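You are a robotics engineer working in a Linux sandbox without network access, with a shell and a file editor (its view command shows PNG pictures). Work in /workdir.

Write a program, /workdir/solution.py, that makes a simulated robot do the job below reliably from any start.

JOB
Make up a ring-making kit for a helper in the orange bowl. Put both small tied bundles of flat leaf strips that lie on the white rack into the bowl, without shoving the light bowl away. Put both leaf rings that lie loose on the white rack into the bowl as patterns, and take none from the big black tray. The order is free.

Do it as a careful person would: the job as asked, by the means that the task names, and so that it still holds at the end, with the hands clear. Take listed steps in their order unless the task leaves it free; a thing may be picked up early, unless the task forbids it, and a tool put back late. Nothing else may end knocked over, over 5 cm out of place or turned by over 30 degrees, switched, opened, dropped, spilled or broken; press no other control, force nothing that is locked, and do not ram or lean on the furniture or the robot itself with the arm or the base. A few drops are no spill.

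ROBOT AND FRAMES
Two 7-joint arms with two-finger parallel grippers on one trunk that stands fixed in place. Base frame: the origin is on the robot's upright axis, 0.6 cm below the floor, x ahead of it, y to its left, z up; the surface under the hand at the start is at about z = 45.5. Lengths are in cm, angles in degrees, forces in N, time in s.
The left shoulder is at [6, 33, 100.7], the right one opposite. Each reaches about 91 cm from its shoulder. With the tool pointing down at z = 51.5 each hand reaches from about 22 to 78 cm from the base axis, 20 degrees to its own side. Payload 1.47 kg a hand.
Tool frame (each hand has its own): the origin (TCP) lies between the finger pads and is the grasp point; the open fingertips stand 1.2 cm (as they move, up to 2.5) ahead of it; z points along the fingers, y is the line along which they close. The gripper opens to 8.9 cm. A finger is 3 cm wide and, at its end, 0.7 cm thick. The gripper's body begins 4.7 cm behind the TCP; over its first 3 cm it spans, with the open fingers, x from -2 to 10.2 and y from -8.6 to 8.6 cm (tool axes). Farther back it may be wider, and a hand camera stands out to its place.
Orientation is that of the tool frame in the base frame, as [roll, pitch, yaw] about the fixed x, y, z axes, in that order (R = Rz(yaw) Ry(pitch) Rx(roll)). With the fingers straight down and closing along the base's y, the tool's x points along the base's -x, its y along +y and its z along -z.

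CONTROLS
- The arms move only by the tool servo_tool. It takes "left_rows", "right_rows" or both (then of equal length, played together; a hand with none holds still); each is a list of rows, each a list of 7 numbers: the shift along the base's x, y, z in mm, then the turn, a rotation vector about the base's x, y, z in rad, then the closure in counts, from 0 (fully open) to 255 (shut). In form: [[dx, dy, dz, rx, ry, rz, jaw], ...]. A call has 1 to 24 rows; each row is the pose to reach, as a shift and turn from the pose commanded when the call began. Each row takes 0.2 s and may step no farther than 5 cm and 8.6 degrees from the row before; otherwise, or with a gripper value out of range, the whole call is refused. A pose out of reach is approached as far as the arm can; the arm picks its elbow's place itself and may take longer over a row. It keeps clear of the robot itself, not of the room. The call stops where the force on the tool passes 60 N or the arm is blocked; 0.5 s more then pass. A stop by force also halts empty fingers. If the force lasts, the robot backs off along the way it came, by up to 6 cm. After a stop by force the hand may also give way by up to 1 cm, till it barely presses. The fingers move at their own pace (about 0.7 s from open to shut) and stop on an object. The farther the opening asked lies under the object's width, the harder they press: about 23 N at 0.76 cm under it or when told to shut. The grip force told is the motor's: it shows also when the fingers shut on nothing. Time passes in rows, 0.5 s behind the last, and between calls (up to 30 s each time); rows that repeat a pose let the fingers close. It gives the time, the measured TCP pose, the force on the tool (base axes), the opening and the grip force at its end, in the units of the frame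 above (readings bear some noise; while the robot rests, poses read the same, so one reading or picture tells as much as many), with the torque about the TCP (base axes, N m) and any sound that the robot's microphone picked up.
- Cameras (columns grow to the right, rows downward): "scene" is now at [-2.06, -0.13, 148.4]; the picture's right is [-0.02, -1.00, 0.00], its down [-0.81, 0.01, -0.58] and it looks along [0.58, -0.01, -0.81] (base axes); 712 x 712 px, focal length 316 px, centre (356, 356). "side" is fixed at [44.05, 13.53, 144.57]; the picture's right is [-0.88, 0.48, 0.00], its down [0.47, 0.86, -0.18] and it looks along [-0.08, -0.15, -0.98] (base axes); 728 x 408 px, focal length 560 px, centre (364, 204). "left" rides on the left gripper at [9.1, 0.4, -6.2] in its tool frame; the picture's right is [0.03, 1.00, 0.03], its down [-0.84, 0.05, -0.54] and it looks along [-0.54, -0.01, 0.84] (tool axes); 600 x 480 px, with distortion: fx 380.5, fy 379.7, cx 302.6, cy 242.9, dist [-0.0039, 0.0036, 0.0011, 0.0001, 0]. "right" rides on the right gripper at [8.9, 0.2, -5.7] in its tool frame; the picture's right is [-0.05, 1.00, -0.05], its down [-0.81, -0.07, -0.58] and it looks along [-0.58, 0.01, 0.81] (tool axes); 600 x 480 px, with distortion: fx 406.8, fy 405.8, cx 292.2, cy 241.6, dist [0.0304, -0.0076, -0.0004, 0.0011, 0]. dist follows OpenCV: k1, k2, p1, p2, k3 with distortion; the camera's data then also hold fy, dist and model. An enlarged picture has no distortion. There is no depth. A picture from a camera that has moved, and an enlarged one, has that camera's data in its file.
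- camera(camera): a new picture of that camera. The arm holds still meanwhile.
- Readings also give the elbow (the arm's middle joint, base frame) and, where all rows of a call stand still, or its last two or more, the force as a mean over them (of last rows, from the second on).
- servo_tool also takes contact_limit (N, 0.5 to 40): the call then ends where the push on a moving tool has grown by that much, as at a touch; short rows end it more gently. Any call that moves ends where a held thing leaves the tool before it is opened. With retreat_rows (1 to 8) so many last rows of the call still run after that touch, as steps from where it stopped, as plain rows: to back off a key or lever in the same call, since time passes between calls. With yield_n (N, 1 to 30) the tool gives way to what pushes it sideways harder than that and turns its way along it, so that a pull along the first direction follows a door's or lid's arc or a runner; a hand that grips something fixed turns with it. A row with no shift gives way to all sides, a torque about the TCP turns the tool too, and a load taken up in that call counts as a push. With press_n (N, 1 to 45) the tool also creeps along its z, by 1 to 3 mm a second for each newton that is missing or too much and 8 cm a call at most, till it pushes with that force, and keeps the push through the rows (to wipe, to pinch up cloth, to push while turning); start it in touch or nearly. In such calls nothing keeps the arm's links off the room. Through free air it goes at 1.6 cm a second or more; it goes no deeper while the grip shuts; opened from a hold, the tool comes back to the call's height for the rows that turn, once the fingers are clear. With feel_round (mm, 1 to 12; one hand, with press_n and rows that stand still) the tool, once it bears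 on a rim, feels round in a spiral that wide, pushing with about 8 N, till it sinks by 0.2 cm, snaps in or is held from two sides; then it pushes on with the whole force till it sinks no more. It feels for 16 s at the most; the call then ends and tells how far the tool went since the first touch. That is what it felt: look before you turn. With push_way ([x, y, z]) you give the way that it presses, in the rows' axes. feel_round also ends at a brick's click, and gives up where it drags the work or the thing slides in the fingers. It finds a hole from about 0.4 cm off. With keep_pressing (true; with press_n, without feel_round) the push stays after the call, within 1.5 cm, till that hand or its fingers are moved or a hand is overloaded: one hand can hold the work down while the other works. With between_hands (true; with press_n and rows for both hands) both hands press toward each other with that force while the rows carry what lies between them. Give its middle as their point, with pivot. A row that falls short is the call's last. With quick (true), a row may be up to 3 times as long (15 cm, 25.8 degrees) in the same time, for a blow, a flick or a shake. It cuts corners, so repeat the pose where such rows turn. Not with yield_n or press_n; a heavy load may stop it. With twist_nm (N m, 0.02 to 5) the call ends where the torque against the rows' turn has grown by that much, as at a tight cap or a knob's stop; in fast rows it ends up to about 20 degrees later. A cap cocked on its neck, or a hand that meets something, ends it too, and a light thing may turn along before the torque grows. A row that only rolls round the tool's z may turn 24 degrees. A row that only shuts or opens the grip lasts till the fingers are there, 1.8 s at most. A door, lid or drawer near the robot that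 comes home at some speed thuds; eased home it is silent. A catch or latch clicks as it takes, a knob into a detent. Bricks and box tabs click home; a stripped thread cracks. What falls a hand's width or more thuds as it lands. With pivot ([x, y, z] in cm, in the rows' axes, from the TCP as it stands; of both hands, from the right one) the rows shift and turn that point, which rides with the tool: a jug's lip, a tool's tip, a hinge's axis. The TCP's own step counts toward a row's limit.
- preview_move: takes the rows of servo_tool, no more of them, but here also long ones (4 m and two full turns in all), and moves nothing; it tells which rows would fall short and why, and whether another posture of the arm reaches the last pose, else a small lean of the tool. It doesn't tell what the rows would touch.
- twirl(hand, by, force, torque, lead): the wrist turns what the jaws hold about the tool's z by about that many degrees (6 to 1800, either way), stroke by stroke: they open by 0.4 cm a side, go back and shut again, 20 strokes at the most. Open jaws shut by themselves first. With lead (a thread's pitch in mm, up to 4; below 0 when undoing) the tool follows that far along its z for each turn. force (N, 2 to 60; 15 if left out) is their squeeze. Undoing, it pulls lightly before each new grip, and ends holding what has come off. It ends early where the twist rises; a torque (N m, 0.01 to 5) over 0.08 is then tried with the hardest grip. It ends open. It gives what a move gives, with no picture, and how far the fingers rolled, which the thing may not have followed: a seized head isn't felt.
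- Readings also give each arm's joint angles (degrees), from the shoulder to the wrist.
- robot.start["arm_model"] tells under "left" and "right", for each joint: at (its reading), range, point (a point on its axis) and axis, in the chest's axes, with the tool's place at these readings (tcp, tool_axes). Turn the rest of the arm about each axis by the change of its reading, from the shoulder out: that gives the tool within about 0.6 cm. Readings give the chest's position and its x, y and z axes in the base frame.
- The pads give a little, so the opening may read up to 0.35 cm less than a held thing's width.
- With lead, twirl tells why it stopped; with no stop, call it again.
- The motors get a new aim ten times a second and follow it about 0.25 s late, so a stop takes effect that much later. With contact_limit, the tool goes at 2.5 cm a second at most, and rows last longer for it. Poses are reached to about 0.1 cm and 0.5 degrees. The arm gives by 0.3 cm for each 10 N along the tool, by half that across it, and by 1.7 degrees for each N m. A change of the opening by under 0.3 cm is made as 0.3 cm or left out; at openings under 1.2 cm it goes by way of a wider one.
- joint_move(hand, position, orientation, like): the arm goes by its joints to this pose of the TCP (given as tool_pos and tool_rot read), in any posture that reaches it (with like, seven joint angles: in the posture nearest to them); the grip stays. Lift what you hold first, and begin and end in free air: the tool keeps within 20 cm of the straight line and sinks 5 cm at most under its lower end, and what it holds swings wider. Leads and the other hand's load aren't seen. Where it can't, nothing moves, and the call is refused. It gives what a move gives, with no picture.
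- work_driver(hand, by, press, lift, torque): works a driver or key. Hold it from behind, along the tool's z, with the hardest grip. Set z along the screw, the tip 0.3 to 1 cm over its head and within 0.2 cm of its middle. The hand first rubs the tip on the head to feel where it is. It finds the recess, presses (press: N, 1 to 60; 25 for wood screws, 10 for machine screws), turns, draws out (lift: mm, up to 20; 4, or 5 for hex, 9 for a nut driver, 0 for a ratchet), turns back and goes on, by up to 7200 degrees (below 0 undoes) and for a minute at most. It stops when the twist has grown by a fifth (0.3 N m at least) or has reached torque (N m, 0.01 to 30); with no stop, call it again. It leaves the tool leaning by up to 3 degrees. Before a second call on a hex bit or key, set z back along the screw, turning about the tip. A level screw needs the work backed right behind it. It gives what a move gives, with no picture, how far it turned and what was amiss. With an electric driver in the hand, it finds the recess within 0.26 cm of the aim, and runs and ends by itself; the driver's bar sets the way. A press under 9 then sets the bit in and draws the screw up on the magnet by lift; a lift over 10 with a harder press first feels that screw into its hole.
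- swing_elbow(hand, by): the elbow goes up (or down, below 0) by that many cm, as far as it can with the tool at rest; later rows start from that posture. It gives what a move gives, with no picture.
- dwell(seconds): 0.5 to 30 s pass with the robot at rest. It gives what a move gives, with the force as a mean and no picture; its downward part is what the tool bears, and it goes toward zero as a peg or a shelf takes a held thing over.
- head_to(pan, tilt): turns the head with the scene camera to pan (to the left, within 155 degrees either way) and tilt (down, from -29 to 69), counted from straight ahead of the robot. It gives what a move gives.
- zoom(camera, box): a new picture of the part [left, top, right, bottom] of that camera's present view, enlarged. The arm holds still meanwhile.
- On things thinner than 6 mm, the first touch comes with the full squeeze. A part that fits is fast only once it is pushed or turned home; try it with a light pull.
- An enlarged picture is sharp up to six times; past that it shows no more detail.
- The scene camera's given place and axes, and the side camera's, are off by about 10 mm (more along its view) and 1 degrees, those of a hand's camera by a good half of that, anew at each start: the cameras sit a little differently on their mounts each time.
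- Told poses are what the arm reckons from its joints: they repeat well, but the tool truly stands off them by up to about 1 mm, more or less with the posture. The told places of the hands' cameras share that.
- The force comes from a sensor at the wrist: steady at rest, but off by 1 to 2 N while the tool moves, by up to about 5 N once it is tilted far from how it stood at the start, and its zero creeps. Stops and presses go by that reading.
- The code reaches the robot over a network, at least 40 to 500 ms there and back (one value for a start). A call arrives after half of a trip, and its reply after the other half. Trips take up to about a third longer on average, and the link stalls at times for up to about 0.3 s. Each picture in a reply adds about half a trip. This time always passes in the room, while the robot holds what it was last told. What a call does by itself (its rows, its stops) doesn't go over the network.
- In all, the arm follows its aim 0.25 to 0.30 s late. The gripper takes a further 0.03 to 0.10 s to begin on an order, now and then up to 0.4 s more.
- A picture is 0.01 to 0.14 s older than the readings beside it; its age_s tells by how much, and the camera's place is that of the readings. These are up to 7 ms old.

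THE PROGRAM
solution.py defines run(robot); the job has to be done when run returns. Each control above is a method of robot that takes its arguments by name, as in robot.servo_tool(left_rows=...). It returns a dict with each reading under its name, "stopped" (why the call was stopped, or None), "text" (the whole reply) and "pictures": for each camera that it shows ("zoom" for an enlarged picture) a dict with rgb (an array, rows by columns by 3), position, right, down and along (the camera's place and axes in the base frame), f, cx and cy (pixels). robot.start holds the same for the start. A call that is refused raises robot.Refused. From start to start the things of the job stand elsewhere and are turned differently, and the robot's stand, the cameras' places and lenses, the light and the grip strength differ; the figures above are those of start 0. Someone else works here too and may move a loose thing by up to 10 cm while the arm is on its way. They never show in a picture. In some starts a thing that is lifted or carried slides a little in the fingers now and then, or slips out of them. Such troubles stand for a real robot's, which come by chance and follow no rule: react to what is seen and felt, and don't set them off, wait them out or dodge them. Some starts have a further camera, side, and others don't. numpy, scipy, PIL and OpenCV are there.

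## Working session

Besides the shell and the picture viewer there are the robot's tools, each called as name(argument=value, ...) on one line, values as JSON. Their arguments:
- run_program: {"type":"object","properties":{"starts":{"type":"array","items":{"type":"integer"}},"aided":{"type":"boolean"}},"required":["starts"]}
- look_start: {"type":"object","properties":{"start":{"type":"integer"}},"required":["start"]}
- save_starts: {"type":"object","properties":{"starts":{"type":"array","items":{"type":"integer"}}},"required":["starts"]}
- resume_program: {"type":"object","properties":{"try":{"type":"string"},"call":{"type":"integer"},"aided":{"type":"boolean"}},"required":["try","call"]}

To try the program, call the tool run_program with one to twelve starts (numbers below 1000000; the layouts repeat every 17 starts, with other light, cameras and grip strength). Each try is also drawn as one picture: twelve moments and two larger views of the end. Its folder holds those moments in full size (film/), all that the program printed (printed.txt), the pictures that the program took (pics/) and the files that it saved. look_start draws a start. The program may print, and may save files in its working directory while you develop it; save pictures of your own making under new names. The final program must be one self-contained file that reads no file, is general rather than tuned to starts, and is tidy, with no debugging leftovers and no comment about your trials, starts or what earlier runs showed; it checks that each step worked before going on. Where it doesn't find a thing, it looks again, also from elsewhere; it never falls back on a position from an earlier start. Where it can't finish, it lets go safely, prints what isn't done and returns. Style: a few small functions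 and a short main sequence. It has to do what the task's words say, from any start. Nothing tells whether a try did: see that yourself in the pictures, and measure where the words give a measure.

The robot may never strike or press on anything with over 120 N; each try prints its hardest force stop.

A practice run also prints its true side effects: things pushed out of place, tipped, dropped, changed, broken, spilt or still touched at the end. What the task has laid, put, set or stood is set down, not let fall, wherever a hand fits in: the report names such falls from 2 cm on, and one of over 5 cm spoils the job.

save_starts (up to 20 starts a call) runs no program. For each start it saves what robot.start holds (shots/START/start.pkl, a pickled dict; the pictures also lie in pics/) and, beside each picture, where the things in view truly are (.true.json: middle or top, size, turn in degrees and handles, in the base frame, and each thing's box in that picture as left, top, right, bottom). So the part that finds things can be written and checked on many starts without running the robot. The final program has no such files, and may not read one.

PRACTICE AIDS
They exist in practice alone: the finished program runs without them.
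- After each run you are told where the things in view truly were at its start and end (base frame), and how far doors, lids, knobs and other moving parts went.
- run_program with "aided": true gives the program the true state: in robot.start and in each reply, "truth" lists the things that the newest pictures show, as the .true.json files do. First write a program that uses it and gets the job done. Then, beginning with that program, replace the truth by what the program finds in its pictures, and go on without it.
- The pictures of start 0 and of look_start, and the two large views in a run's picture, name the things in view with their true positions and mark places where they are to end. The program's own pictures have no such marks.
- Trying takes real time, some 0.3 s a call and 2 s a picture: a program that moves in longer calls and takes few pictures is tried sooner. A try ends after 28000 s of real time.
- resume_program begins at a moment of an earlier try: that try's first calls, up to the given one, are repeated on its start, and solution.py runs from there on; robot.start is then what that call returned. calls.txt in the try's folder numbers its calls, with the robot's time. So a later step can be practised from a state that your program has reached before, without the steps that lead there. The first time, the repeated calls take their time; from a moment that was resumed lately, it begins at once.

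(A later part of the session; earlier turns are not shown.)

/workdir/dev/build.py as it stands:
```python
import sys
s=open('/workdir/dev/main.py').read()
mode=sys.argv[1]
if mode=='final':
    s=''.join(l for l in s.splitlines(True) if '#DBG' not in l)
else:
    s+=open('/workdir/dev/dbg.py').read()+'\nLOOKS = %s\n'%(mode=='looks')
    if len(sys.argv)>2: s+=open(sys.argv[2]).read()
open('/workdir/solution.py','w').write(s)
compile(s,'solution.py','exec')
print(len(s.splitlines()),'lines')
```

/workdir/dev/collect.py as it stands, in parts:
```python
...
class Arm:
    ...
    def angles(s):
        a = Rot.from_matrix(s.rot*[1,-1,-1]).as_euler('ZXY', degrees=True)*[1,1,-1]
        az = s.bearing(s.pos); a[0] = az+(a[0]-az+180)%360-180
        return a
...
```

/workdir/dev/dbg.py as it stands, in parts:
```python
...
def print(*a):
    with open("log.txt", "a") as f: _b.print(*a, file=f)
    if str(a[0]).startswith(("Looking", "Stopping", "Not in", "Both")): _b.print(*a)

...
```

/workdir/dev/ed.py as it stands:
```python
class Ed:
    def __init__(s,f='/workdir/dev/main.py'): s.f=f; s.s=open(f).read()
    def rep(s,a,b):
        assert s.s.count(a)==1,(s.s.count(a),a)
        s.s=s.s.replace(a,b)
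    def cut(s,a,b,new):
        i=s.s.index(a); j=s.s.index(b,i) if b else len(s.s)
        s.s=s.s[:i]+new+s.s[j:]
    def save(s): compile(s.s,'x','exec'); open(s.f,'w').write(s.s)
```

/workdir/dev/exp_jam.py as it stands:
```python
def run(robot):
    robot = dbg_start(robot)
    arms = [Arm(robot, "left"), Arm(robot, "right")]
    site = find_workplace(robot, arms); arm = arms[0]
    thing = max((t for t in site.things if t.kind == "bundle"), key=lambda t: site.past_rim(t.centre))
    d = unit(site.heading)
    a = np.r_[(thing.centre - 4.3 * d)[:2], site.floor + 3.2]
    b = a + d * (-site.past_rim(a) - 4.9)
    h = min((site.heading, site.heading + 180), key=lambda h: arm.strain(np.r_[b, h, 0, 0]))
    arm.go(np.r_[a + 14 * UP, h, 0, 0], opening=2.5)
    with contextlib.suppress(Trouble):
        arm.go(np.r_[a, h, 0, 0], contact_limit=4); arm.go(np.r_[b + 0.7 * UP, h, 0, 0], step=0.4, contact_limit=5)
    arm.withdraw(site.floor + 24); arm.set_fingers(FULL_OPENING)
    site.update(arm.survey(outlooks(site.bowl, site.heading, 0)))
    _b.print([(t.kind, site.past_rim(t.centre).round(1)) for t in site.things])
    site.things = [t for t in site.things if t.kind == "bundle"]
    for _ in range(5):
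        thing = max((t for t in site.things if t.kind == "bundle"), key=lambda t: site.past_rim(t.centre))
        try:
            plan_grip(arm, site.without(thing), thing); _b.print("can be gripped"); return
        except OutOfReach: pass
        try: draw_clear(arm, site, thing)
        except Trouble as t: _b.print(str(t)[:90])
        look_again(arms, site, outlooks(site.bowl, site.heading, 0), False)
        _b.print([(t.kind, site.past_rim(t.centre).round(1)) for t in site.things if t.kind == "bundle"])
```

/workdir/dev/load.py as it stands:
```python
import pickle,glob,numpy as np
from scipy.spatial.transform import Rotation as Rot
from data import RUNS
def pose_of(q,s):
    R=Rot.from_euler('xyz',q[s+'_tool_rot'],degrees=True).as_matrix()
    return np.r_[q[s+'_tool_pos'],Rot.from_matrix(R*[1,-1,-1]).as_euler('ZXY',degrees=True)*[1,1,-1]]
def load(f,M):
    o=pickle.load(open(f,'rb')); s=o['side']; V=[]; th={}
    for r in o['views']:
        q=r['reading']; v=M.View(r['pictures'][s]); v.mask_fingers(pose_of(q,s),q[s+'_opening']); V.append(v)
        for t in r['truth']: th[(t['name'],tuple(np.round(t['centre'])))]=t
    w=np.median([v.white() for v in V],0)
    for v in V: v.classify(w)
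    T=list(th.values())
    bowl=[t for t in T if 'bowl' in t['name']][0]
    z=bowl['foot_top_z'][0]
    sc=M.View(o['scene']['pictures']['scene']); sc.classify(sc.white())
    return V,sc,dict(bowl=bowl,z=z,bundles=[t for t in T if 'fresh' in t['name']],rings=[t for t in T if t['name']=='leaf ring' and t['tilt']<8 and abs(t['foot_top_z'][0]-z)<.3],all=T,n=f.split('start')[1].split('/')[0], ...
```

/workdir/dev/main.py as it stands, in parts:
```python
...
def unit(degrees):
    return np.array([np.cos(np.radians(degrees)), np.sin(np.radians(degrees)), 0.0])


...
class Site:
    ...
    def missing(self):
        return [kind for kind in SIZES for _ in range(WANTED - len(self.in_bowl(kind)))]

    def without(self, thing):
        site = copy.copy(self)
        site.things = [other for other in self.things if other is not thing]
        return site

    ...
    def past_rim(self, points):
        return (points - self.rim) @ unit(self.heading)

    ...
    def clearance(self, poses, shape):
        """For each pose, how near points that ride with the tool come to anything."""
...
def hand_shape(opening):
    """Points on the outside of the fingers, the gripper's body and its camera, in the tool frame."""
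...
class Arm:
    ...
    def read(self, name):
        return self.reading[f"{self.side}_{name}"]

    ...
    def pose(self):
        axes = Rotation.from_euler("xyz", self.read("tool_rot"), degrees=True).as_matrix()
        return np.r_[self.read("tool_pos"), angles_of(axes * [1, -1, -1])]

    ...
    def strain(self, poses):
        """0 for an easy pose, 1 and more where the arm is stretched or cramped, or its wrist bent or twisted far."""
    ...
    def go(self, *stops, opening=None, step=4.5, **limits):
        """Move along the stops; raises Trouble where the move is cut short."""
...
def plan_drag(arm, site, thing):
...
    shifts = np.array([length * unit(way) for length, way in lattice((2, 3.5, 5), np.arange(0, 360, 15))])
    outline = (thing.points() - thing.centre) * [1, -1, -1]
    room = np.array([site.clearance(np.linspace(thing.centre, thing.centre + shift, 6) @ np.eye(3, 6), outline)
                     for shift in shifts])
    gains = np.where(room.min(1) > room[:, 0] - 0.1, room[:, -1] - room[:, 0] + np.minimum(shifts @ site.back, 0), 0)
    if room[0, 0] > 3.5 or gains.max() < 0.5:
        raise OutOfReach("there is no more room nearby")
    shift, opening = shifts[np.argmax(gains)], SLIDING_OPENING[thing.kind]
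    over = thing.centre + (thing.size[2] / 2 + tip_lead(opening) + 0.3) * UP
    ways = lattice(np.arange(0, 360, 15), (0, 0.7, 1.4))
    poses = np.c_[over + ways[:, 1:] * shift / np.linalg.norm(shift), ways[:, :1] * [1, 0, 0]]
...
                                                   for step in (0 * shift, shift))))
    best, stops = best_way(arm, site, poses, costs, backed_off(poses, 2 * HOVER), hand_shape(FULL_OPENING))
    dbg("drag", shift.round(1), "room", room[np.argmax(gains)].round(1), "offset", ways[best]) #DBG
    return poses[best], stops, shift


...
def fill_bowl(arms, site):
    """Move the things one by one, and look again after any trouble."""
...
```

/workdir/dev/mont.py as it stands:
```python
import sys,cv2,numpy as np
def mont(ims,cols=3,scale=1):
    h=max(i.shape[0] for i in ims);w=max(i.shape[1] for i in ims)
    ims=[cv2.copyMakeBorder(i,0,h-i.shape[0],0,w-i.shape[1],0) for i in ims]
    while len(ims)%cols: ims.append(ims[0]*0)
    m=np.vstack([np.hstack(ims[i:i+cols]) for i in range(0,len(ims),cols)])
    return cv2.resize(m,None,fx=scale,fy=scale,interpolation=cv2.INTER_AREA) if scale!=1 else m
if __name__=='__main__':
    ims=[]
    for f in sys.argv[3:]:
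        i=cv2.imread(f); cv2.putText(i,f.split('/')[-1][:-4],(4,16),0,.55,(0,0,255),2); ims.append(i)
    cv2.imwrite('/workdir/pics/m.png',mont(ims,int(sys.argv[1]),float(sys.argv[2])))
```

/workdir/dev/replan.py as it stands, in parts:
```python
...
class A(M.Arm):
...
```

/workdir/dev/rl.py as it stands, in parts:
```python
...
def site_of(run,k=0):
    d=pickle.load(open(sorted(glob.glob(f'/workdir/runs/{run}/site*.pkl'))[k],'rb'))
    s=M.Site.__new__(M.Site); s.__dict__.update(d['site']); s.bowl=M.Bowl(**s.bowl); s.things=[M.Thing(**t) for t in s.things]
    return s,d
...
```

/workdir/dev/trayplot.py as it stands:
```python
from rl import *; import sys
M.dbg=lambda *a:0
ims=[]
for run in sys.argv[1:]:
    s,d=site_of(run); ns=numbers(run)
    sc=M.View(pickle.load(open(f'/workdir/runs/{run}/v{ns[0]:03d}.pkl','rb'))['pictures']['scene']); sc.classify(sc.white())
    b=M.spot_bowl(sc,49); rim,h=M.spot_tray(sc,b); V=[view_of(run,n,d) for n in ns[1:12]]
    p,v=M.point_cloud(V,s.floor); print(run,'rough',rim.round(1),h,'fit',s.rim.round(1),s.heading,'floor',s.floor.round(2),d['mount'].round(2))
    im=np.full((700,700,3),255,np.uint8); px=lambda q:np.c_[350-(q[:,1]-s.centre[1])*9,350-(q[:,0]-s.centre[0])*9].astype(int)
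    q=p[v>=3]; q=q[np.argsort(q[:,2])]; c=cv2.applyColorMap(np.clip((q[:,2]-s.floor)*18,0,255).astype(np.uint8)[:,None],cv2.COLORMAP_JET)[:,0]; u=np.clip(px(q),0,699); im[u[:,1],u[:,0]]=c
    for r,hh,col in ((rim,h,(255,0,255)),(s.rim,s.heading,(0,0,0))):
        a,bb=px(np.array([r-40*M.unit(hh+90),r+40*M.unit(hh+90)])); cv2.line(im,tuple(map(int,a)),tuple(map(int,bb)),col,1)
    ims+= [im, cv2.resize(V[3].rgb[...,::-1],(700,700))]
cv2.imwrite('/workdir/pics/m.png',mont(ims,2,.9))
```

```bash
cd /workdir; for s in 49 135; do echo == $s; grep -B2 -A7 "^drag" runs/071_start$s/log.txt | grep -v "^preview\|bowl now\|open 8.8" | cut -c1-175 | head -24; done; cat dev/rl.py; grep -n "rim" dev/trayplot.py | head
```

```text
== 49
plan [ 36.3 -18.8  49.9  75.    0.    0. ] cost 3.2 strain 0.03 twist 50.0
drag [1.3 4.8 0. ] room [-0.5  0.5  1.5  2.5  3.5  4.5] offset [75.   1.4]
close look #78 bundle [ 35.94 -20.21  45.79] [174.   0.   0.] score 0.91 err [-0.06 -0.31 -0.31] yaw -8.0 tilt 0
  #79 t151 r [ 36.3 -18.7  62.9  75.3  -0.1  -0.1] err 0.07 [ 39  35  -2 145  61   1 -99] F [-0.2, -0.1, -0.1] open 2.44 0.2 
  #80 t157 r [ 36.3 -18.8  49.9  75.    0.    0. ] err 0.12 [  13   66   19  128   57  -22 -108] F [0.1, -0.2, 0.1] open 2.44 0.0 stopped in row 3 (right hand): the force on t
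  #84 t163 r [ 36.4 -18.8  68.5  74.9   0.   -0.2] err 0.12 [ 57  23 -22 151  48  11 -86] F [-0.3, 0.0, 0.1] open 2.44 0.1 
--
plan [ 36.3 -18.8  49.9  75.    0.    0. ] cost 6.16 strain 0.03 twist 50.0
drag [1.3 4.8 0. ] room [-0.5  0.5  1.5  2.5  3.5  4.5] offset [75.   1.4]
close look #121 bundle [ 35.98 -20.22  45.79] [173.   0.   0.] score 0.91 err [-0.02 -0.32 -0.31] yaw -8.0 tilt 0
  #122 t220 r [ 36.3 -18.8  62.9  75.1   0.3  -0.2] err 0.00 [  47   36   -9  143   71    6 -106] F [0.0, -0.1, -0.1] open 2.49 0.0 
  #123 t227 r [ 36.3 -18.8  49.9  75.    0.    0. ] err 0.10 [  44   64   -5  118  113    5 -147] F [0.0, -0.1, 0.3] open 2.49 0.1 stopped in row 3 (right hand): the force on 
  #127 t233 r [ 36.2 -18.7  68.5  75.2  -0.1  -0.1] err 0.02 [ 59  23 -23 151  51  12 -88] F [0.7, -0.2, 0.2] open 2.49 0.0 
--
plan [ 36.4 -18.8  49.9  75.    0.    0. ] cost 9.15 strain 0.03 twist 50.0
drag [1.3 4.8 0. ] room [-0.4  0.6  1.5  2.5  3.5  4.5] offset [75.   1.4]
close look #164 bundle [ 35.94 -20.21  45.79] [174.   0.   0.] score 0.91 err [-0.06 -0.31 -0.31] yaw -8.0 tilt 0
  #165 t292 r [ 36.4 -18.8  62.9  74.6   0.1   0.1] err 0.00 [  50   36  -12  142   74    7 -108] F [0.3, 0.2, 0.1] open 2.49 0.1 
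  #166 t299 r [ 36.4 -18.8  49.9  75.    0.    0. ] err 0.11 [  47   64   -8  119  110    8 -142] F [0.1, 0.2, 0.6] open 2.49 0.1 stopped in row 3 (right hand): the force on t
  #170 t306 r [ 36.4 -18.8  68.5  75.1   0.1  -0. ] err 0.01 [ 62  24 -26 150  54  13 -90] F [0.2, 0.2, 0.0] open 2.49 0.0 
--
plan [ 36.3 -18.8  49.9  75.    0.    0. ] cost 12.2 strain 0.03 twist 50.0
drag [1.3 4.8 0. ] room [-0.4  0.5  1.5  2.5  3.5  4.5] offset [75.   1.4]
close look #207 bundle [ 35.96 -20.23  45.79] [174.   0.   0.] score 0.91 err [-0.04 -0.33 -0.31] yaw -8.0 tilt 0
== 135
plan [ 35.1 -13.8  49.8  90.    0.    0. ] cost 2.95 strain 0.02 twist 57.0
drag [1.8 3.  0. ] room [-0.2  0.4  1.   1.6  2.3  2.9] offset [90.   1.4]
close look #78 bundle [ 34.42 -15.05  45.76] [-2.  0.  0.] score 0.91 err [-0.08 -0.05 -0.04] yaw -3.0 tilt 0
  #79 t134 r [ 35.1 -13.8  62.8  89.9   0.2   0.1] err 0.00 [  47   36   -3  143   55    3 -100] F [0.0, 0.1, 0.5] open 2.48 0.1 
  #80 t140 r [ 35.1 -13.8  49.8  90.    0.    0. ] err 0.05 [  26   65   15  126   53  -18 -109] F [0.0, 0.3, 0.1] open 2.48 0.1 
  #81 t142 r [ 35.1 -13.8  49.8  90.    0.    0. ] err 0.20 [  26   65   15  126   53  -17 -109] F [-0.2, 0.1, 3.5] open 2.48 0.5 
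  #82 t144 r [ 36.8 -10.7  49.6  89.9  -0.1   0. ] err 0.12 [  38   64    7  121   57   -8 -105] F [-1.4, -0.8, 4.9] open 2.52 0.4 
--
plan [ 35.8 -12.3  49.8  60.    0.    0. ] cost 2.94 strain 0.01 twist 25.0
drag [1.  1.7 0. ] room [1.2 1.6 1.9 2.3 2.6 2.7] offset [60.   1.4]
close look #122 bundle [ 35.31 -13.51  45.76] [-1.  0.  0.] score 0.92 err [ 0.11 -0.01 -0.04] yaw -2.0 tilt 0
  #123 t203 r [ 35.8 -12.2  62.8  60.    0.    0. ] err 0.10 [ 60  38 -14 139  65   9 -76] F [0.3, -0.1, 0.7] open 2.48 0.0 
  #124 t209 r [ 35.8 -12.3  49.8  60.    0.    0. ] err 0.06 [  42   64    4  115   98   -4 -114] F [0.5, 0.0, 1.0] open 2.48 0.0 
  #125 t211 r [ 35.8 -12.3  49.8  60.    0.    0. ] err 0.21 [  42   65    4  115   98   -4 -114] F [0.5, 0.1, 4.2] open 2.48 0.3 
  #126 t212 r [ 36.8 -10.6  49.6  60.    0.    0. ] err 0.03 [ 46  65   1 116  82  -1 -95] F [0.8, -0.3, 3.1] open 2.48 0.7 
import pickle,glob,numpy as np,cv2,os
import main as M
from load import pose_of
from mont import mont
np.set_printoptions(suppress=True,linewidth=200)
M.dbg=print
def site_of(run,k=0):
    d=pickle.load(open(sorted(glob.glob(f'/workdir/runs/{run}/site*.pkl'))[k],'rb'))
    s=M.Site.__new__(M.Site); s.__dict__.update(d['site']); s.bowl=M.Bowl(**s.bowl); s.things=[M.Thing(**t) for t in s.things]
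    return s,d
def view_of(run,n,d):
    r=pickle.load(open(f'/workdir/runs/{run}/v{n:03d}.pkl','rb')); side=list(r['pictures'])[0]
    v=M.View(r['pictures'][side]); q=r['reading']; v.pose=pose_of(q,side); v.opening=q[side+'_opening']; v.mask_fingers(v.pose,v.opening); v.remount(d['mount']); v.classify(d['white']); v.truth=r.get('truth'); v.n=n
    return v
def numbers(run): return sorted(int(os.path.basename(f)[1:4]) for f in glob.glob(f'/workdir/runs/{run}/v*.pkl'))
def grey(a): return cv2.cvtColor(np.clip(a*255,0,255).astype(np.uint8),cv2.COLOR_GRAY2BGR)
def log_of(run):
    f=f'/workdir/runs/{run}/log.txt'
    return f if os.path.exists(f) else f'/workdir/runs/{run}/printed.txt'
7:    b=M.spot_bowl(sc,49); rim,h=M.spot_tray(sc,b); V=[view_of(run,n,d) for n in ns[1:12]]
8:    p,v=M.point_cloud(V,s.floor); print(run,'rough',rim.round(1),h,'fit',s.rim.round(1),s.heading,'floor',s.floor.round(2),d['mount'].round(2))
11:    for r,hh,col in ((rim,h,(255,0,255)),(s.rim,s.heading,(0,0,0))):
```

```bash
cd /workdir/dev; python3 - <<'EOF'
from ed import Ed
e=Ed()
e.rep('''    def set_fingers(self, opening):
''','''    def touch_down(self, pose, early):
        """Go down to a pose, or till the hand touches at most so far before it."""
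        try:
            self.go(pose, contact_limit=3)
        except Trouble:
            if np.linalg.norm(self.pose[:3] - pose[:3]) > early:
                raise

    def set_fingers(self, opening):
''')
e.rep('''    """Lower the load to a pose, or till it touches just over it, let go and draw the hand out."""
    try:
        arm.go(pose, contact_limit=3)
    except Trouble:
        if np.linalg.norm(arm.pose[:3] - pose[:3]) > 2:
            raise
''','''    """Lower the load to a pose, let go and draw the hand out."""
    arm.touch_down(pose, early=2)
''')
e.rep('''    arm.go(pose, contact_limit=4)
    arm.go(*6''','''    arm.touch_down(pose, early=1.2)
    arm.go(*6''')
e.save()
EOF
grep -a "^plan\|^preview" ../runs/071_start17/log.txt | cut -c1-200 | head -6
cat > jam.py <<'EOF'
from replan import *
M.dbg=print
for run in ('071_start17','071_start49'):
    site,d=site_of(run); thing=max((t for t in site.things if t.kind=='bundle'),key=lambda t:site.past_rim(t.centre))
    print(run,d['side'],thing.centre.round(1),thing.angles.round(),site.rim.round(1),site.heading,round(site.floor,2))
    s=site.without(thing)
    for off in (0,0.7,1.4,2.1):
        poses=np.array([np.r_[thing.centre+(thing.size[2]/2+2.78)*M.UP-off*M.unit(site.heading),h,0,0] for h in range(0,360,15)])
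        print(off,s.clearance(poses,M.hand_shape(2.5)).round(1))
    for side in ('left','right'):
        arm=A(side,np.r_[thing.centre+30*M.UP,0,0,0]); print(side,arm.strain(poses).round(1))
        try: M.plan_drag(arm,s,thing)
        except M.Trouble as t: print(t)
EOF
python3 jam.py
```

```text
plan [37.9 -6.3 50.9 90.   0.   0. ] cost 8.62 strain 3.56 twist -141.0
preview left hand would fall short: row 15, 16 (row 15: joint 7 at its end (1 is at the shoulder); short by 0.1 cm and 21.0 degrees; another posture of the arm reaches the last pose)
plan [37.9 -6.3 50.9 75.   0.   0. ] cost 12.21 strain 2.89 twist -126.0
preview left hand would fall short: row 15, 16, 17, 18 (row 15: joint 7 at its end (1 is at the shoulder); short by 0.1 cm and 21.0 degrees; another posture of the arm reaches the last pose)
plan [37.9 -6.3 50.9 90.   0.   0. ] cost 8.61 strain 3.56 twist -141.0
preview left hand would fall short: row 15, 16 (row 15: joint 7 at its end (1 is at the shoulder); short by 0.1 cm and 20.0 degrees; another posture of the arm reaches the last pose)
071_start17 left [37.6 -7.6 46.8] [2. 0. 0.] [38.7 -9.  53.5] 266.5 45.48
0 [-1.3 -1.6 -1.6 -1.5 -1.1 -0.6 -0.3 -0.9 -1.3 -1.6 -1.6 -1.5 -1.3 -1.6 -1.6 -1.5 -1.2 -1.4 -1.4 -1.3 -1.3 -1.6 -1.6 -1.5]
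0.7 [-0.6 -0.9 -0.9 -0.8 -0.4  0.   0.4 -0.2 -0.6 -0.9 -0.9 -0.8 -0.6 -0.9 -0.9 -0.8 -0.9 -1.1 -1.1 -1.1 -0.8 -0.9 -0.9 -0.8]
1.4 [-0.4 -0.4 -0.4 -0.3 -0.   0.7  1.1  0.4 -0.2 -0.4 -0.4 -0.4 -0.4 -0.4 -0.4 -0.3 -0.7 -0.9 -0.9 -0.8 -0.5 -0.4 -0.4 -0.4]
2.1 [-0.1 -0.2 -0.2  0.1  0.6  1.4  1.8  0.9  0.4 -0.1 -0.2 -0.2 -0.1 -0.2 -0.2 -0.  -0.4 -0.6 -0.6 -0.6 -0.3 -0.1 -0.2 -0.2]
left [0.6 0.9 1.3 1.7 2.3 2.9 3.5 4.4 7.  3.3 0.8 0.2 0.1 0.  0.  0.  0.  0.  0.  0.  0.  0.  0.1 0.3]
plan [37.9 -6.3 50.9 90.   0.   0. ] cost 8.61 strain 3.56 twist -141.0
drag [1.3 4.8 0. ] room [-1.3 -0.3  0.7  1.6  2.6  3.6] offset [90.   1.4]
right [0.4 0.2 0.1 0.  0.  0.  0.  0.  0.  0.  0.  0.  0.1 0.4 2.2 8.4 5.1 3.8 3.1 2.5 1.9 1.4 1.  0.7]
plan [37.9 -6.3 50.9 90.   0.   0. ] cost 3.27 strain 0.0 twist 50.0
drag [1.3 4.8 0. ] room [-1.3 -0.3  0.7  1.6  2.6  3.6] offset [90.   1.4]
071_start49 right [ 35.9 -20.1  45.8] [173.   0.   0.] [ 38.  -21.9  52.8] 262.0 44.49
0 [-1.2 -1.4 -1.4 -1.2 -0.8 -0.3 -0.3 -0.9 -1.2 -1.4 -1.4 -1.2 -1.2 -1.4 -1.4 -1.2 -1.5 -1.6 -1.6 -1.5 -1.2 -1.4 -1.4 -1.2]
0.7 [-0.9 -0.9 -0.8 -0.7 -0.3  0.4  0.4 -0.4 -0.7 -0.8 -0.9 -0.9 -0.9 -0.9 -0.8 -0.9 -1.2 -1.3 -1.3 -1.2 -0.8 -0.8 -0.9 -0.9]
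1.4 [-0.6 -0.7 -0.6 -0.3  0.4  1.1  1.1  0.3 -0.3 -0.6 -0.7 -0.6 -0.6 -0.7 -0.6 -0.6 -1.  -1.1 -1.1 -1.  -0.6 -0.6 -0.7 -0.6]
2.1 [-0.1 -0.2  0.   0.4  0.9  1.8  1.8  0.8  0.3  0.  -0.2 -0.  -0.1 -0.2  0.  -0.4 -0.7 -0.8 -0.8 -0.7 -0.3  0.  -0.2 -0. ]
left [0.8 1.1 1.5 2.  2.6 3.3 4.  5.7 9.4 1.6 0.3 0.1 0.  0.  0.  0.  0.  0.  0.  0.  0.  0.1 0.2 0.5]
plan [ 36.3 -18.8  49.9  75.    0.    0. ] cost 8.04 strain 3.27 twist -135.0
drag [1.3 4.8 0. ] room [-0.5  0.5  1.5  2.5  3.5  4.5] offset [75.   1.4]
right [0.2 0.1 0.  0.  0.  0.  0.  0.  0.  0.  0.1 0.2 0.4 2.1 8.5 5.2 3.8 3.2 2.5 2.  1.5 1.1 0.7 0.4]
plan [ 36.3 -18.8  49.9  75.    0.    0. ] cost 3.16 strain 0.03 twist 50.0
drag [1.3 4.8 0. ] room [-0.5  0.5  1.5  2.5  3.5  4.5] offset [75.   1.4]
```

```bash
cd /workdir/dev; python3 - <<'EOF'
from ed import Ed
e=Ed()
e.rep("np.arange(0, 360, 15), (0, 0.7, 1.4))","np.arange(0, 360, 15), (0, 0.7, 1.4, 2))")
e.save()
s=open('exp_jam.py').read()
s=s[:s.index('    _b.print([(t.kind, site.past_rim(t.centre).round(1)) for t in site.things])')]+'''    _b.print([(t.kind, float(site.past_rim(t.centre).round(1))) for t in site.things])
    fill_bowl(arms, site)
    _b.print("missing", site.missing())
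'''
open('exp_jam.py','w').write(s)
EOF
cd ..; python3 dev/build.py dbg dev/exp_jam.py
```

```text
1295 lines
```

run_program(starts=[49,17,22,27,31], aided=true)

```text
start 49: the program ran to its end; ended at 380 s after 215 calls; force stops 0; side effects: none; picture: runs/072_start49/film.png
truly, at the start (base frame, cm): fresh strip bundle middle [36.8, -14.4, 46.1], turned -16.0 degrees; orange bowl middle [40.3, 7.0, 47.9], turned -80.0 degrees; fresh strip bundle middle [37.0, -6.4, 46.1], turned 1.0 degrees; leaf ring middle [52.9, -15.5, 46.6], turned -93.0 degrees; leaf ring middle [67.3, -18.3, 46.6], turned -96.0 degrees; leaf ring middle [39.9, -35.2, 53.6], turned -1.0 degrees; leaf ring middle [45.6, -30.4, 52.2], turned 166.0 degrees; leaf ring middle [37.4, -42.2, 54.5], turned -167.0 degrees; leaf ring middle [45.2, -42.4, 52.6], turned 163.0 degrees; leaf ring middle [40.5, -30.3, 51.2], turned 59.0 degrees; leaf strip middle [66.8, 8.0, 56.4], turned -127.0 degrees; leaf ring middle [49.0, -33.5, 50.4], turned 35.0 degrees; leaf ring middle [43.3, -32.9, 50.1], turned 16.0 degrees; leaf ring middle [53.0, -43.4, 53.0], turned -13.0 degrees; leaf strip middle [70.2, 7.7, 56.8], turned -75.0 degrees; leaf strip middle [71.1, 14.9, 56.6], turned -90.0 degrees
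truly, at the end (base frame, cm): fresh strip bundle middle [40.2, 10.0, 50.8], turned -25.0 degrees; orange bowl middle [40.3, 6.9, 47.9], turned -80.0 degrees; fresh strip bundle middle [37.5, 5.0, 50.6], turned -12.0 degrees; leaf ring middle [37.4, 7.2, 47.2], turned -94.0 degrees; leaf ring middle [40.4, 9.8, 47.2], turned -13.0 degrees; leaf strip middle [66.8, 8.0, 56.4], turned -127.0 degrees; leaf strip middle [63.6, 10.8, 53.7], turned -95.0 degrees; leaf strip middle [70.2, 7.7, 56.8], turned -75.0 degrees; leaf strip middle [72.3, 6.2, 56.0], turned -175.0 degrees; leaf strip middle [74.4, 5.2, 56.8], turned -135.0 degrees; leaf strip middle [74.8, 2.0, 57.1], turned -145.0 degrees; leaf strip middle [71.1, 14.9, 56.6], turned -90.0 degrees; leaf strip middle [74.0, 6.7, 56.2], turned -81.0 degrees; leaf strip middle [73.8, 9.1, 56.6], turned -109.0 degrees; leaf strip middle [57.5, -4.3, 45.0], turned -5.0 degrees; big strip bundle middle [65.5, 12.2, 49.3], turned -93.0 degrees
[('ring', -8.3), ('ring', -7.5), ('bundle', -7.1), ('bundle', -15.0)]
missing []

start 17: the program ran to its end; ended at 417 s after 264 calls; force stops 0; side effects: none; picture: runs/072_start17/film.png
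truly, at the start (base frame, cm): fresh strip bundle middle [37.6, -5.1, 46.9], turned 9.0 degrees; orange bowl middle [38.2, 19.8, 48.8], turned -86.0 degrees; fresh strip bundle middle [36.8, 4.2, 46.9], turned -178.0 degrees; leaf ring middle [52.4, -2.6, 47.2], turned -81.0 degrees; leaf ring middle [68.7, -2.6, 47.4], turned -90.0 degrees; leaf ring middle [43.3, -22.6, 54.4], turned 5.0 degrees; leaf ring middle [41.7, -29.9, 55.3], turned -161.0 degrees; leaf ring middle [48.5, -17.2, 53.0], turned 173.0 degrees; leaf ring middle [43.3, -17.7, 52.0], turned 66.0 degrees; leaf ring middle [49.4, -29.3, 53.4], turned 169.0 degrees; leaf ring middle [40.5, -25.4, 51.9], turned -146.0 degrees; leaf ring middle [46.5, -20.0, 50.9], turned 22.0 degrees; leaf ring middle [45.4, -26.0, 51.0], turned 9.0 degrees; leaf ring middle [41.1, -21.4, 50.7], turned 31.0 degrees; leaf ring middle [52.2, -19.9, 51.2], turned 42.0 degrees; leaf ring middle [30.9, -23.5, 55.1], turned -140.0 degrees
truly, at the end (base frame, cm): fresh strip bundle middle [35.3, 19.6, 51.5], turned 58.0 degrees; orange bowl middle [38.3, 19.5, 48.8], turned -87.0 degrees; fresh strip bundle middle [39.6, 16.8, 51.5], turned -121.0 degrees; leaf ring middle [35.5, 18.6, 48.2], turned 8.0 degrees; leaf ring middle [38.7, 16.4, 48.4], turned -157.0 degrees; leaf strip middle [61.7, 25.9, 54.7], turned -88.0 degrees; leaf strip middle [65.4, 23.5, 57.4], turned -120.0 degrees; leaf strip middle [68.7, 23.5, 57.8], turned -69.0 degrees; leaf strip middle [62.5, 35.1, 54.5], turned -81.0 degrees; leaf strip middle [65.3, 36.8, 57.1], turned -86.0 degrees; leaf strip middle [68.6, 32.6, 57.4], turned -67.0 degrees; big strip bundle middle [63.6, 27.6, 50.2], turned -86.0 degrees; cabbage seedling middle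 [48.7, 35.3, 52.5], turned -90.0 degrees; leaf strip middle [70.9, 22.3, 57.0], turned -169.0 degrees; cabbage seedling middle [48.2, 37.7, 54.9], turned -90.0 degrees; leaf strip middle [72.1, 25.4, 57.6], turned -103.0 degrees
[('ring', -7.2), ('ring', -7.8), ('bundle', -13.5), ('bundle', -1.8)]
Looking again: the bundle had to be drawn into the open
missing []

start 22: the program ran to its end; ended at 452 s after 305 calls; force stops 0; side effects: none; picture: runs/072_start22/film.png
truly, at the start (base frame, cm): fresh strip bundle middle [36.6, -8.7, 39.2], turned -5.0 degrees; orange bowl middle [36.2, 13.0, 40.9], turned -80.0 degrees; fresh strip bundle middle [35.9, -0.5, 39.2], turned 176.0 degrees; leaf ring middle [48.3, -5.8, 39.5], turned -81.0 degrees; leaf ring middle [62.9, -6.0, 39.6], turned -92.0 degrees; leaf strip middle [59.7, 16.4, 48.5], turned -121.0 degrees; leaf strip middle [62.6, 16.3, 48.7], turned -69.0 degrees; leaf strip middle [56.6, 18.4, 46.1], turned -88.0 degrees; leaf ring middle [40.6, -23.6, 45.7], turned 5.0 degrees; leaf strip middle [62.6, 23.0, 48.6], turned -84.0 degrees; leaf ring middle [45.1, -18.8, 44.5], turned 173.0 degrees; leaf strip middle [62.5, 24.3, 48.4], turned -67.0 degrees; leaf strip middle [64.5, 15.3, 48.1], turned -169.0 degrees; leaf strip middle [62.8, 25.9, 48.9], turned -111.0 degrees; leaf strip middle [59.6, 28.0, 48.2], turned -86.0 degrees; leaf strip middle [65.6, 18.0, 48.6], turned -103.0 degrees
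truly, at the end (base frame, cm): fresh strip bundle middle [35.0, 15.1, 43.4], turned 2.0 degrees; orange bowl middle [36.2, 13.0, 40.9], turned -80.0 degrees; fresh strip bundle middle [34.9, 10.5, 43.2], turned -172.0 degrees; leaf ring middle [33.9, 12.6, 40.2], turned -93.0 degrees; leaf ring middle [35.4, 15.6, 40.2], turned -41.0 degrees; leaf strip middle [59.7, 16.4, 48.5], turned -121.0 degrees; leaf strip middle [56.6, 18.4, 46.1], turned -88.0 degrees; leaf strip middle [62.6, 16.3, 48.7], turned -69.0 degrees; leaf strip middle [64.5, 15.3, 48.1], turned -169.0 degrees; leaf strip middle [66.5, 14.6, 48.8], turned -129.0 degrees; leaf strip middle [67.2, 12.0, 49.1], turned -139.0 degrees; leaf strip middle [65.9, 15.9, 48.3], turned -74.0 degrees; leaf strip middle [65.6, 18.0, 48.6], turned -103.0 degrees; leaf strip middle [62.6, 23.0, 48.6], turned -84.0 degrees; leaf strip middle [62.5, 24.3, 48.4], turned -67.0 degrees; leaf strip middle [57.3, 26.5, 46.1], turned -81.0 degrees
[('ring', -6.4), ('ring', -6.6), ('bundle', -11.9), ('bundle', -1.7)]
Looking again: the bundle had to be drawn into the open
Looking again: the bundle had to be drawn into the open
missing []

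start 27: the program ran to its end; ended at 399 s after 258 calls; force stops 0; side effects: none; picture: runs/072_start27/film.png
truly, at the start (base frame, cm): fresh strip bundle middle [60.8, 37.1, 45.3], turned 67.0 degrees; orange bowl middle [38.9, 35.6, 47.1], turned -2.0 degrees; fresh strip bundle middle [52.0, 35.4, 45.3], turned 74.0 degrees; leaf ring middle [61.2, 50.9, 45.8], turned 2.0 degrees; leaf ring middle [63.1, 64.3, 45.8], turned -2.0 degrees; leaf strip middle [37.8, 62.0, 55.2], turned -32.0 degrees; leaf strip middle [35.4, 58.7, 52.6], turned -1.0 degrees; leaf strip middle [37.8, 65.3, 55.5], turned 19.0 degrees; leaf strip middle [39.1, 67.4, 54.8], turned -81.0 degrees; leaf strip middle [31.0, 65.6, 55.4], turned 4.0 degrees; leaf strip middle [39.9, 69.5, 55.6], turned -41.0 degrees; leaf strip middle [36.2, 68.6, 55.3], turned -15.0 degrees; leaf strip middle [43.0, 70.1, 55.8], turned -51.0 degrees; leaf strip middle [38.5, 69.0, 55.0], turned 14.0 degrees; leaf strip middle [29.5, 65.5, 55.2], turned 21.0 degrees; leaf strip middle [26.8, 59.7, 52.4], turned 7.0 degrees
truly, at the end (base frame, cm): fresh strip bundle middle [40.9, 33.6, 49.8], turned 73.0 degrees; orange bowl middle [38.9, 35.6, 47.1], turned -2.0 degrees; fresh strip bundle middle [36.0, 35.0, 49.6], turned 61.0 degrees; leaf ring middle [37.0, 33.5, 46.4], turned 96.0 degrees; leaf ring middle [40.7, 33.5, 46.4], turned -114.0 degrees; leaf strip middle [35.4, 58.7, 52.6], turned -1.0 degrees; leaf strip middle [37.8, 65.3, 55.5], turned 19.0 degrees; leaf strip middle [26.8, 59.7, 52.4], turned 7.0 degrees; leaf strip middle [36.2, 68.6, 55.3], turned -15.0 degrees; big strip bundle middle [33.9, 60.4, 48.4], turned 1.0 degrees; leaf strip middle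 [39.9, 69.5, 55.6], turned -41.0 degrees; leaf strip middle [43.0, 70.1, 55.8], turned -51.0 degrees; cabbage seedling middle [25.9, 46.5, 50.7], turned -2.0 degrees; leaf strip middle [35.1, 71.6, 56.6], turned -31.0 degrees; leaf strip middle [30.2, 71.1, 56.7], turned -32.0 degrees; cabbage seedling middle [23.6, 46.1, 53.1], turned -2.0 degrees
[('ring', -7.3), ('ring', -8.2), ('bundle', -1.4), ('bundle', -16.4)]
Looking again: the bundle had to be drawn into the open
missing []

start 31: the program ran to its end; ended at 625 s after 322 calls; force stops 0; side effects: none; picture: runs/072_start31/film.png
truly, at the start (base frame, cm): fresh strip bundle middle [36.3, -7.4, 46.5], turned -11.0 degrees; orange bowl middle [35.6, 14.5, 48.3], turned -78.0 degrees; fresh strip bundle middle [36.0, 0.0, 46.5], turned 0.0 degrees; leaf ring middle [51.5, -5.4, 46.9], turned -105.0 degrees; leaf ring middle [66.8, -5.8, 47.1], turned -88.0 degrees; leaf strip middle [62.4, 20.4, 56.6], turned -118.0 degrees; leaf strip middle [58.8, 22.7, 53.9], turned -86.0 degrees; leaf strip middle [65.9, 20.8, 57.0], turned -66.0 degrees; leaf strip middle [59.2, 31.5, 53.8], turned -79.0 degrees; leaf strip middle [62.0, 33.4, 56.3], turned -84.0 degrees; leaf strip middle [65.7, 27.7, 56.8], turned -82.0 degrees; leaf strip middle [65.5, 29.2, 56.6], turned -65.0 degrees; leaf ring middle [47.1, -21.2, 52.7], turned 175.0 degrees; leaf strip middle [65.7, 31.0, 57.1], turned -109.0 degrees; leaf ring middle [42.0, -26.9, 54.1], turned 7.0 degrees; leaf strip middle [68.2, 19.7, 56.2], turned -166.0 degrees
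truly, at the end (base frame, cm): fresh strip bundle middle [32.9, 14.8, 51.5], turned -121.0 degrees; orange bowl middle [35.5, 14.5, 48.3], turned -78.0 degrees; fresh strip bundle middle [36.6, 11.6, 50.7], turned -118.0 degrees; leaf ring middle [33.1, 13.1, 47.9], turned -31.0 degrees; leaf ring middle [35.0, 17.1, 47.7], turned -65.0 degrees; leaf strip middle [62.3, 20.4, 56.6], turned -117.0 degrees; leaf strip middle [58.8, 22.7, 53.9], turned -86.0 degrees; leaf strip middle [65.9, 20.8, 57.0], turned -66.0 degrees; leaf strip middle [68.2, 19.7, 56.2], turned -166.0 degrees; leaf strip middle [55.9, 7.1, 46.0], turned 10.0 degrees; leaf strip middle [53.9, 5.2, 45.7], turned 13.0 degrees; leaf strip middle [55.0, 6.7, 45.4], turned 4.0 degrees; leaf strip middle [70.5, 19.0, 57.0], turned -127.0 degrees; leaf strip middle [65.7, 27.6, 56.8], turned -82.0 degrees; leaf strip middle [69.8, 20.4, 56.4], turned -72.0 degrees; leaf strip middle [69.2, 22.7, 56.8], turned -100.0 degrees
[('ring', -7.8), ('ring', -8.2), ('bundle', -1.5), ('bundle', -13.8)]
Looking again: stopped in row 8 (right hand): the held thing left the tool; the commanded pose is now the measured one
Looking again: the bundle had to be drawn into the open
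missing []
```

```bash
cd /workdir; cp dev/main.py dev/main_v11.py; python3 dev/build.py final; cp solution.py dev/final_v5.py; grep -n -i "dbg\|truth\|\bTEST\b\|open(\|pickle" solution.py; python3 -c "import solution" && echo imports; python3 -m pyflakes solution.py 2>&1 | head; diff dev/final_v4.py solution.py; awk 'length>125' solution.py | wc -l
```

```text
1198 lines
imports
python3.13: No module named pyflakes
36c36,37
< HARDEST_GRIP, SLIDING_PUSH = {"ring": 10, "bundle": 60}, {"ring": 2, "bundle": 5}  # in N
---
> HARDEST_GRIP = {"ring": 10, "bundle": 60}  # in N
> SLIDING_OPENING, SLIDING_PUSH = {"ring": 0, "bundle": 2.5}, {"ring": 2, "bundle": 4}  # in cm and in N
731a733,740
>     def touch_down(self, pose, early):
>         """Go down to a pose, or till the hand touches at most so far before it."""
>         try:
>             self.go(pose, contact_limit=3)
>         except Trouble:
>             if np.linalg.norm(self.pose[:3] - pose[:3]) > early:
>                 raise
> 
874c883
<     """For a thing that is hemmed in: the pose of the shut fingers on it, the way there, and the shift to more room."""
---
>     """For a thing that is hemmed in: the pose of the fingertips on it, the way there, and the shift to more room."""
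882,884c891,893
<     shift = shifts[np.argmax(gains)]
<     over = thing.centre + (thing.size[2] / 2 + tip_lead(0) + 0.3) * UP
<     ways = lattice(np.arange(0, 360, 15), (0, 0.7, 1.4))
---
>     shift, opening = shifts[np.argmax(gains)], SLIDING_OPENING[thing.kind]
>     over = thing.centre + (thing.size[2] / 2 + tip_lead(opening) + 0.3) * UP
>     ways = lattice(np.arange(0, 360, 15), (0, 0.7, 1.4, 2))
886c895
<     costs = 2 * ways[:, 1] + crowding(np.minimum(*(site.clearance(poses + np.r_[step, 0, 0, 0], hand_shape(0))
---
>     costs = 2 * ways[:, 1] + crowding(np.minimum(*(site.clearance(poses + np.r_[step, 0, 0, 0], hand_shape(opening))
931a941,943
>     def points_at(self, pose, scale=1):
>         return pose[:3] + self.on_tool(scale) @ tool_axes(pose).T
> 
946,947c958,959
< def carrying_lift(site, thing):
<     """How far a thing has to rise to pass over the bowl's rim and what stands out of it."""
---
> def carrying_lift(site, points):
>     """How far a thing's points have to rise to pass over the bowl's rim and what stands out of it."""
949c961
<     return max(top + 2.5 - thing.points()[:, 2].min(), 1)
---
>     return max(top + 2.5 - points[:, 2].min(), 1)
953c965
<     return raised(pose, pose[2] + carrying_lift(site, load.carried_to(pose)))
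---
>     return raised(pose, pose[2] + carrying_lift(site, load.points_at(pose)))
966c978
<     hovers = poses + np.outer([carrying_lift(site, slot) for slot in slots], [0, 0, 1, 0, 0, 0])
---
>     hovers = poses + np.outer([carrying_lift(site, slot.points()) for slot in slots], [0, 0, 1, 0, 0, 0])
1004c1016,1017
<     """Slide a thing into the open with the shut fingertips, so that the next try can take it."""
---
>     """Slide a thing into the open with the fingertips, so that the next try can take it.
>     They follow a ring as it gives, but keep their height on a stiff bundle."""
1005a1019
>     press = {"press_n": SLIDING_PUSH[thing.kind]}
1008,1011c1022,1025
<     arm.set_fingers(0)
<     arm.go(pose, contact_limit=4)
<     arm.go(*6 * [pose], press_n=SLIDING_PUSH[thing.kind])
<     arm.go(arm.pose + np.r_[shift, 0, 0, 0], step=0.5, press_n=SLIDING_PUSH[thing.kind])
---
>     arm.set_fingers(SLIDING_OPENING[thing.kind])
>     arm.touch_down(pose, early=1.2)
>     arm.go(*6 * [pose], **press)
>     arm.go(arm.pose + np.r_[shift, 0, 0, 0], step=0.5, **(press if thing.kind == "ring" else {"contact_limit": 25}))
1032c1046
<     wall = arm.pose[:3] + load.on_tool([0.95, 0.95, 0.5]) @ tool_axes(arm.pose).T
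---
>     wall = load.points_at(arm.pose, [0.95, 0.95, 0.5])
1081,1086c1095,1096
<     """Lower the load to a pose, or till it touches just over it, let go and draw the hand out."""
<     try:
<         arm.go(pose, contact_limit=3)
<     except Trouble:
<         if np.linalg.norm(arm.pose[:3] - pose[:3]) > 2:
<             raise
---
>     """Lower the load to a pose, let go and draw the hand out."""
>     arm.touch_down(pose, early=2)
3
```

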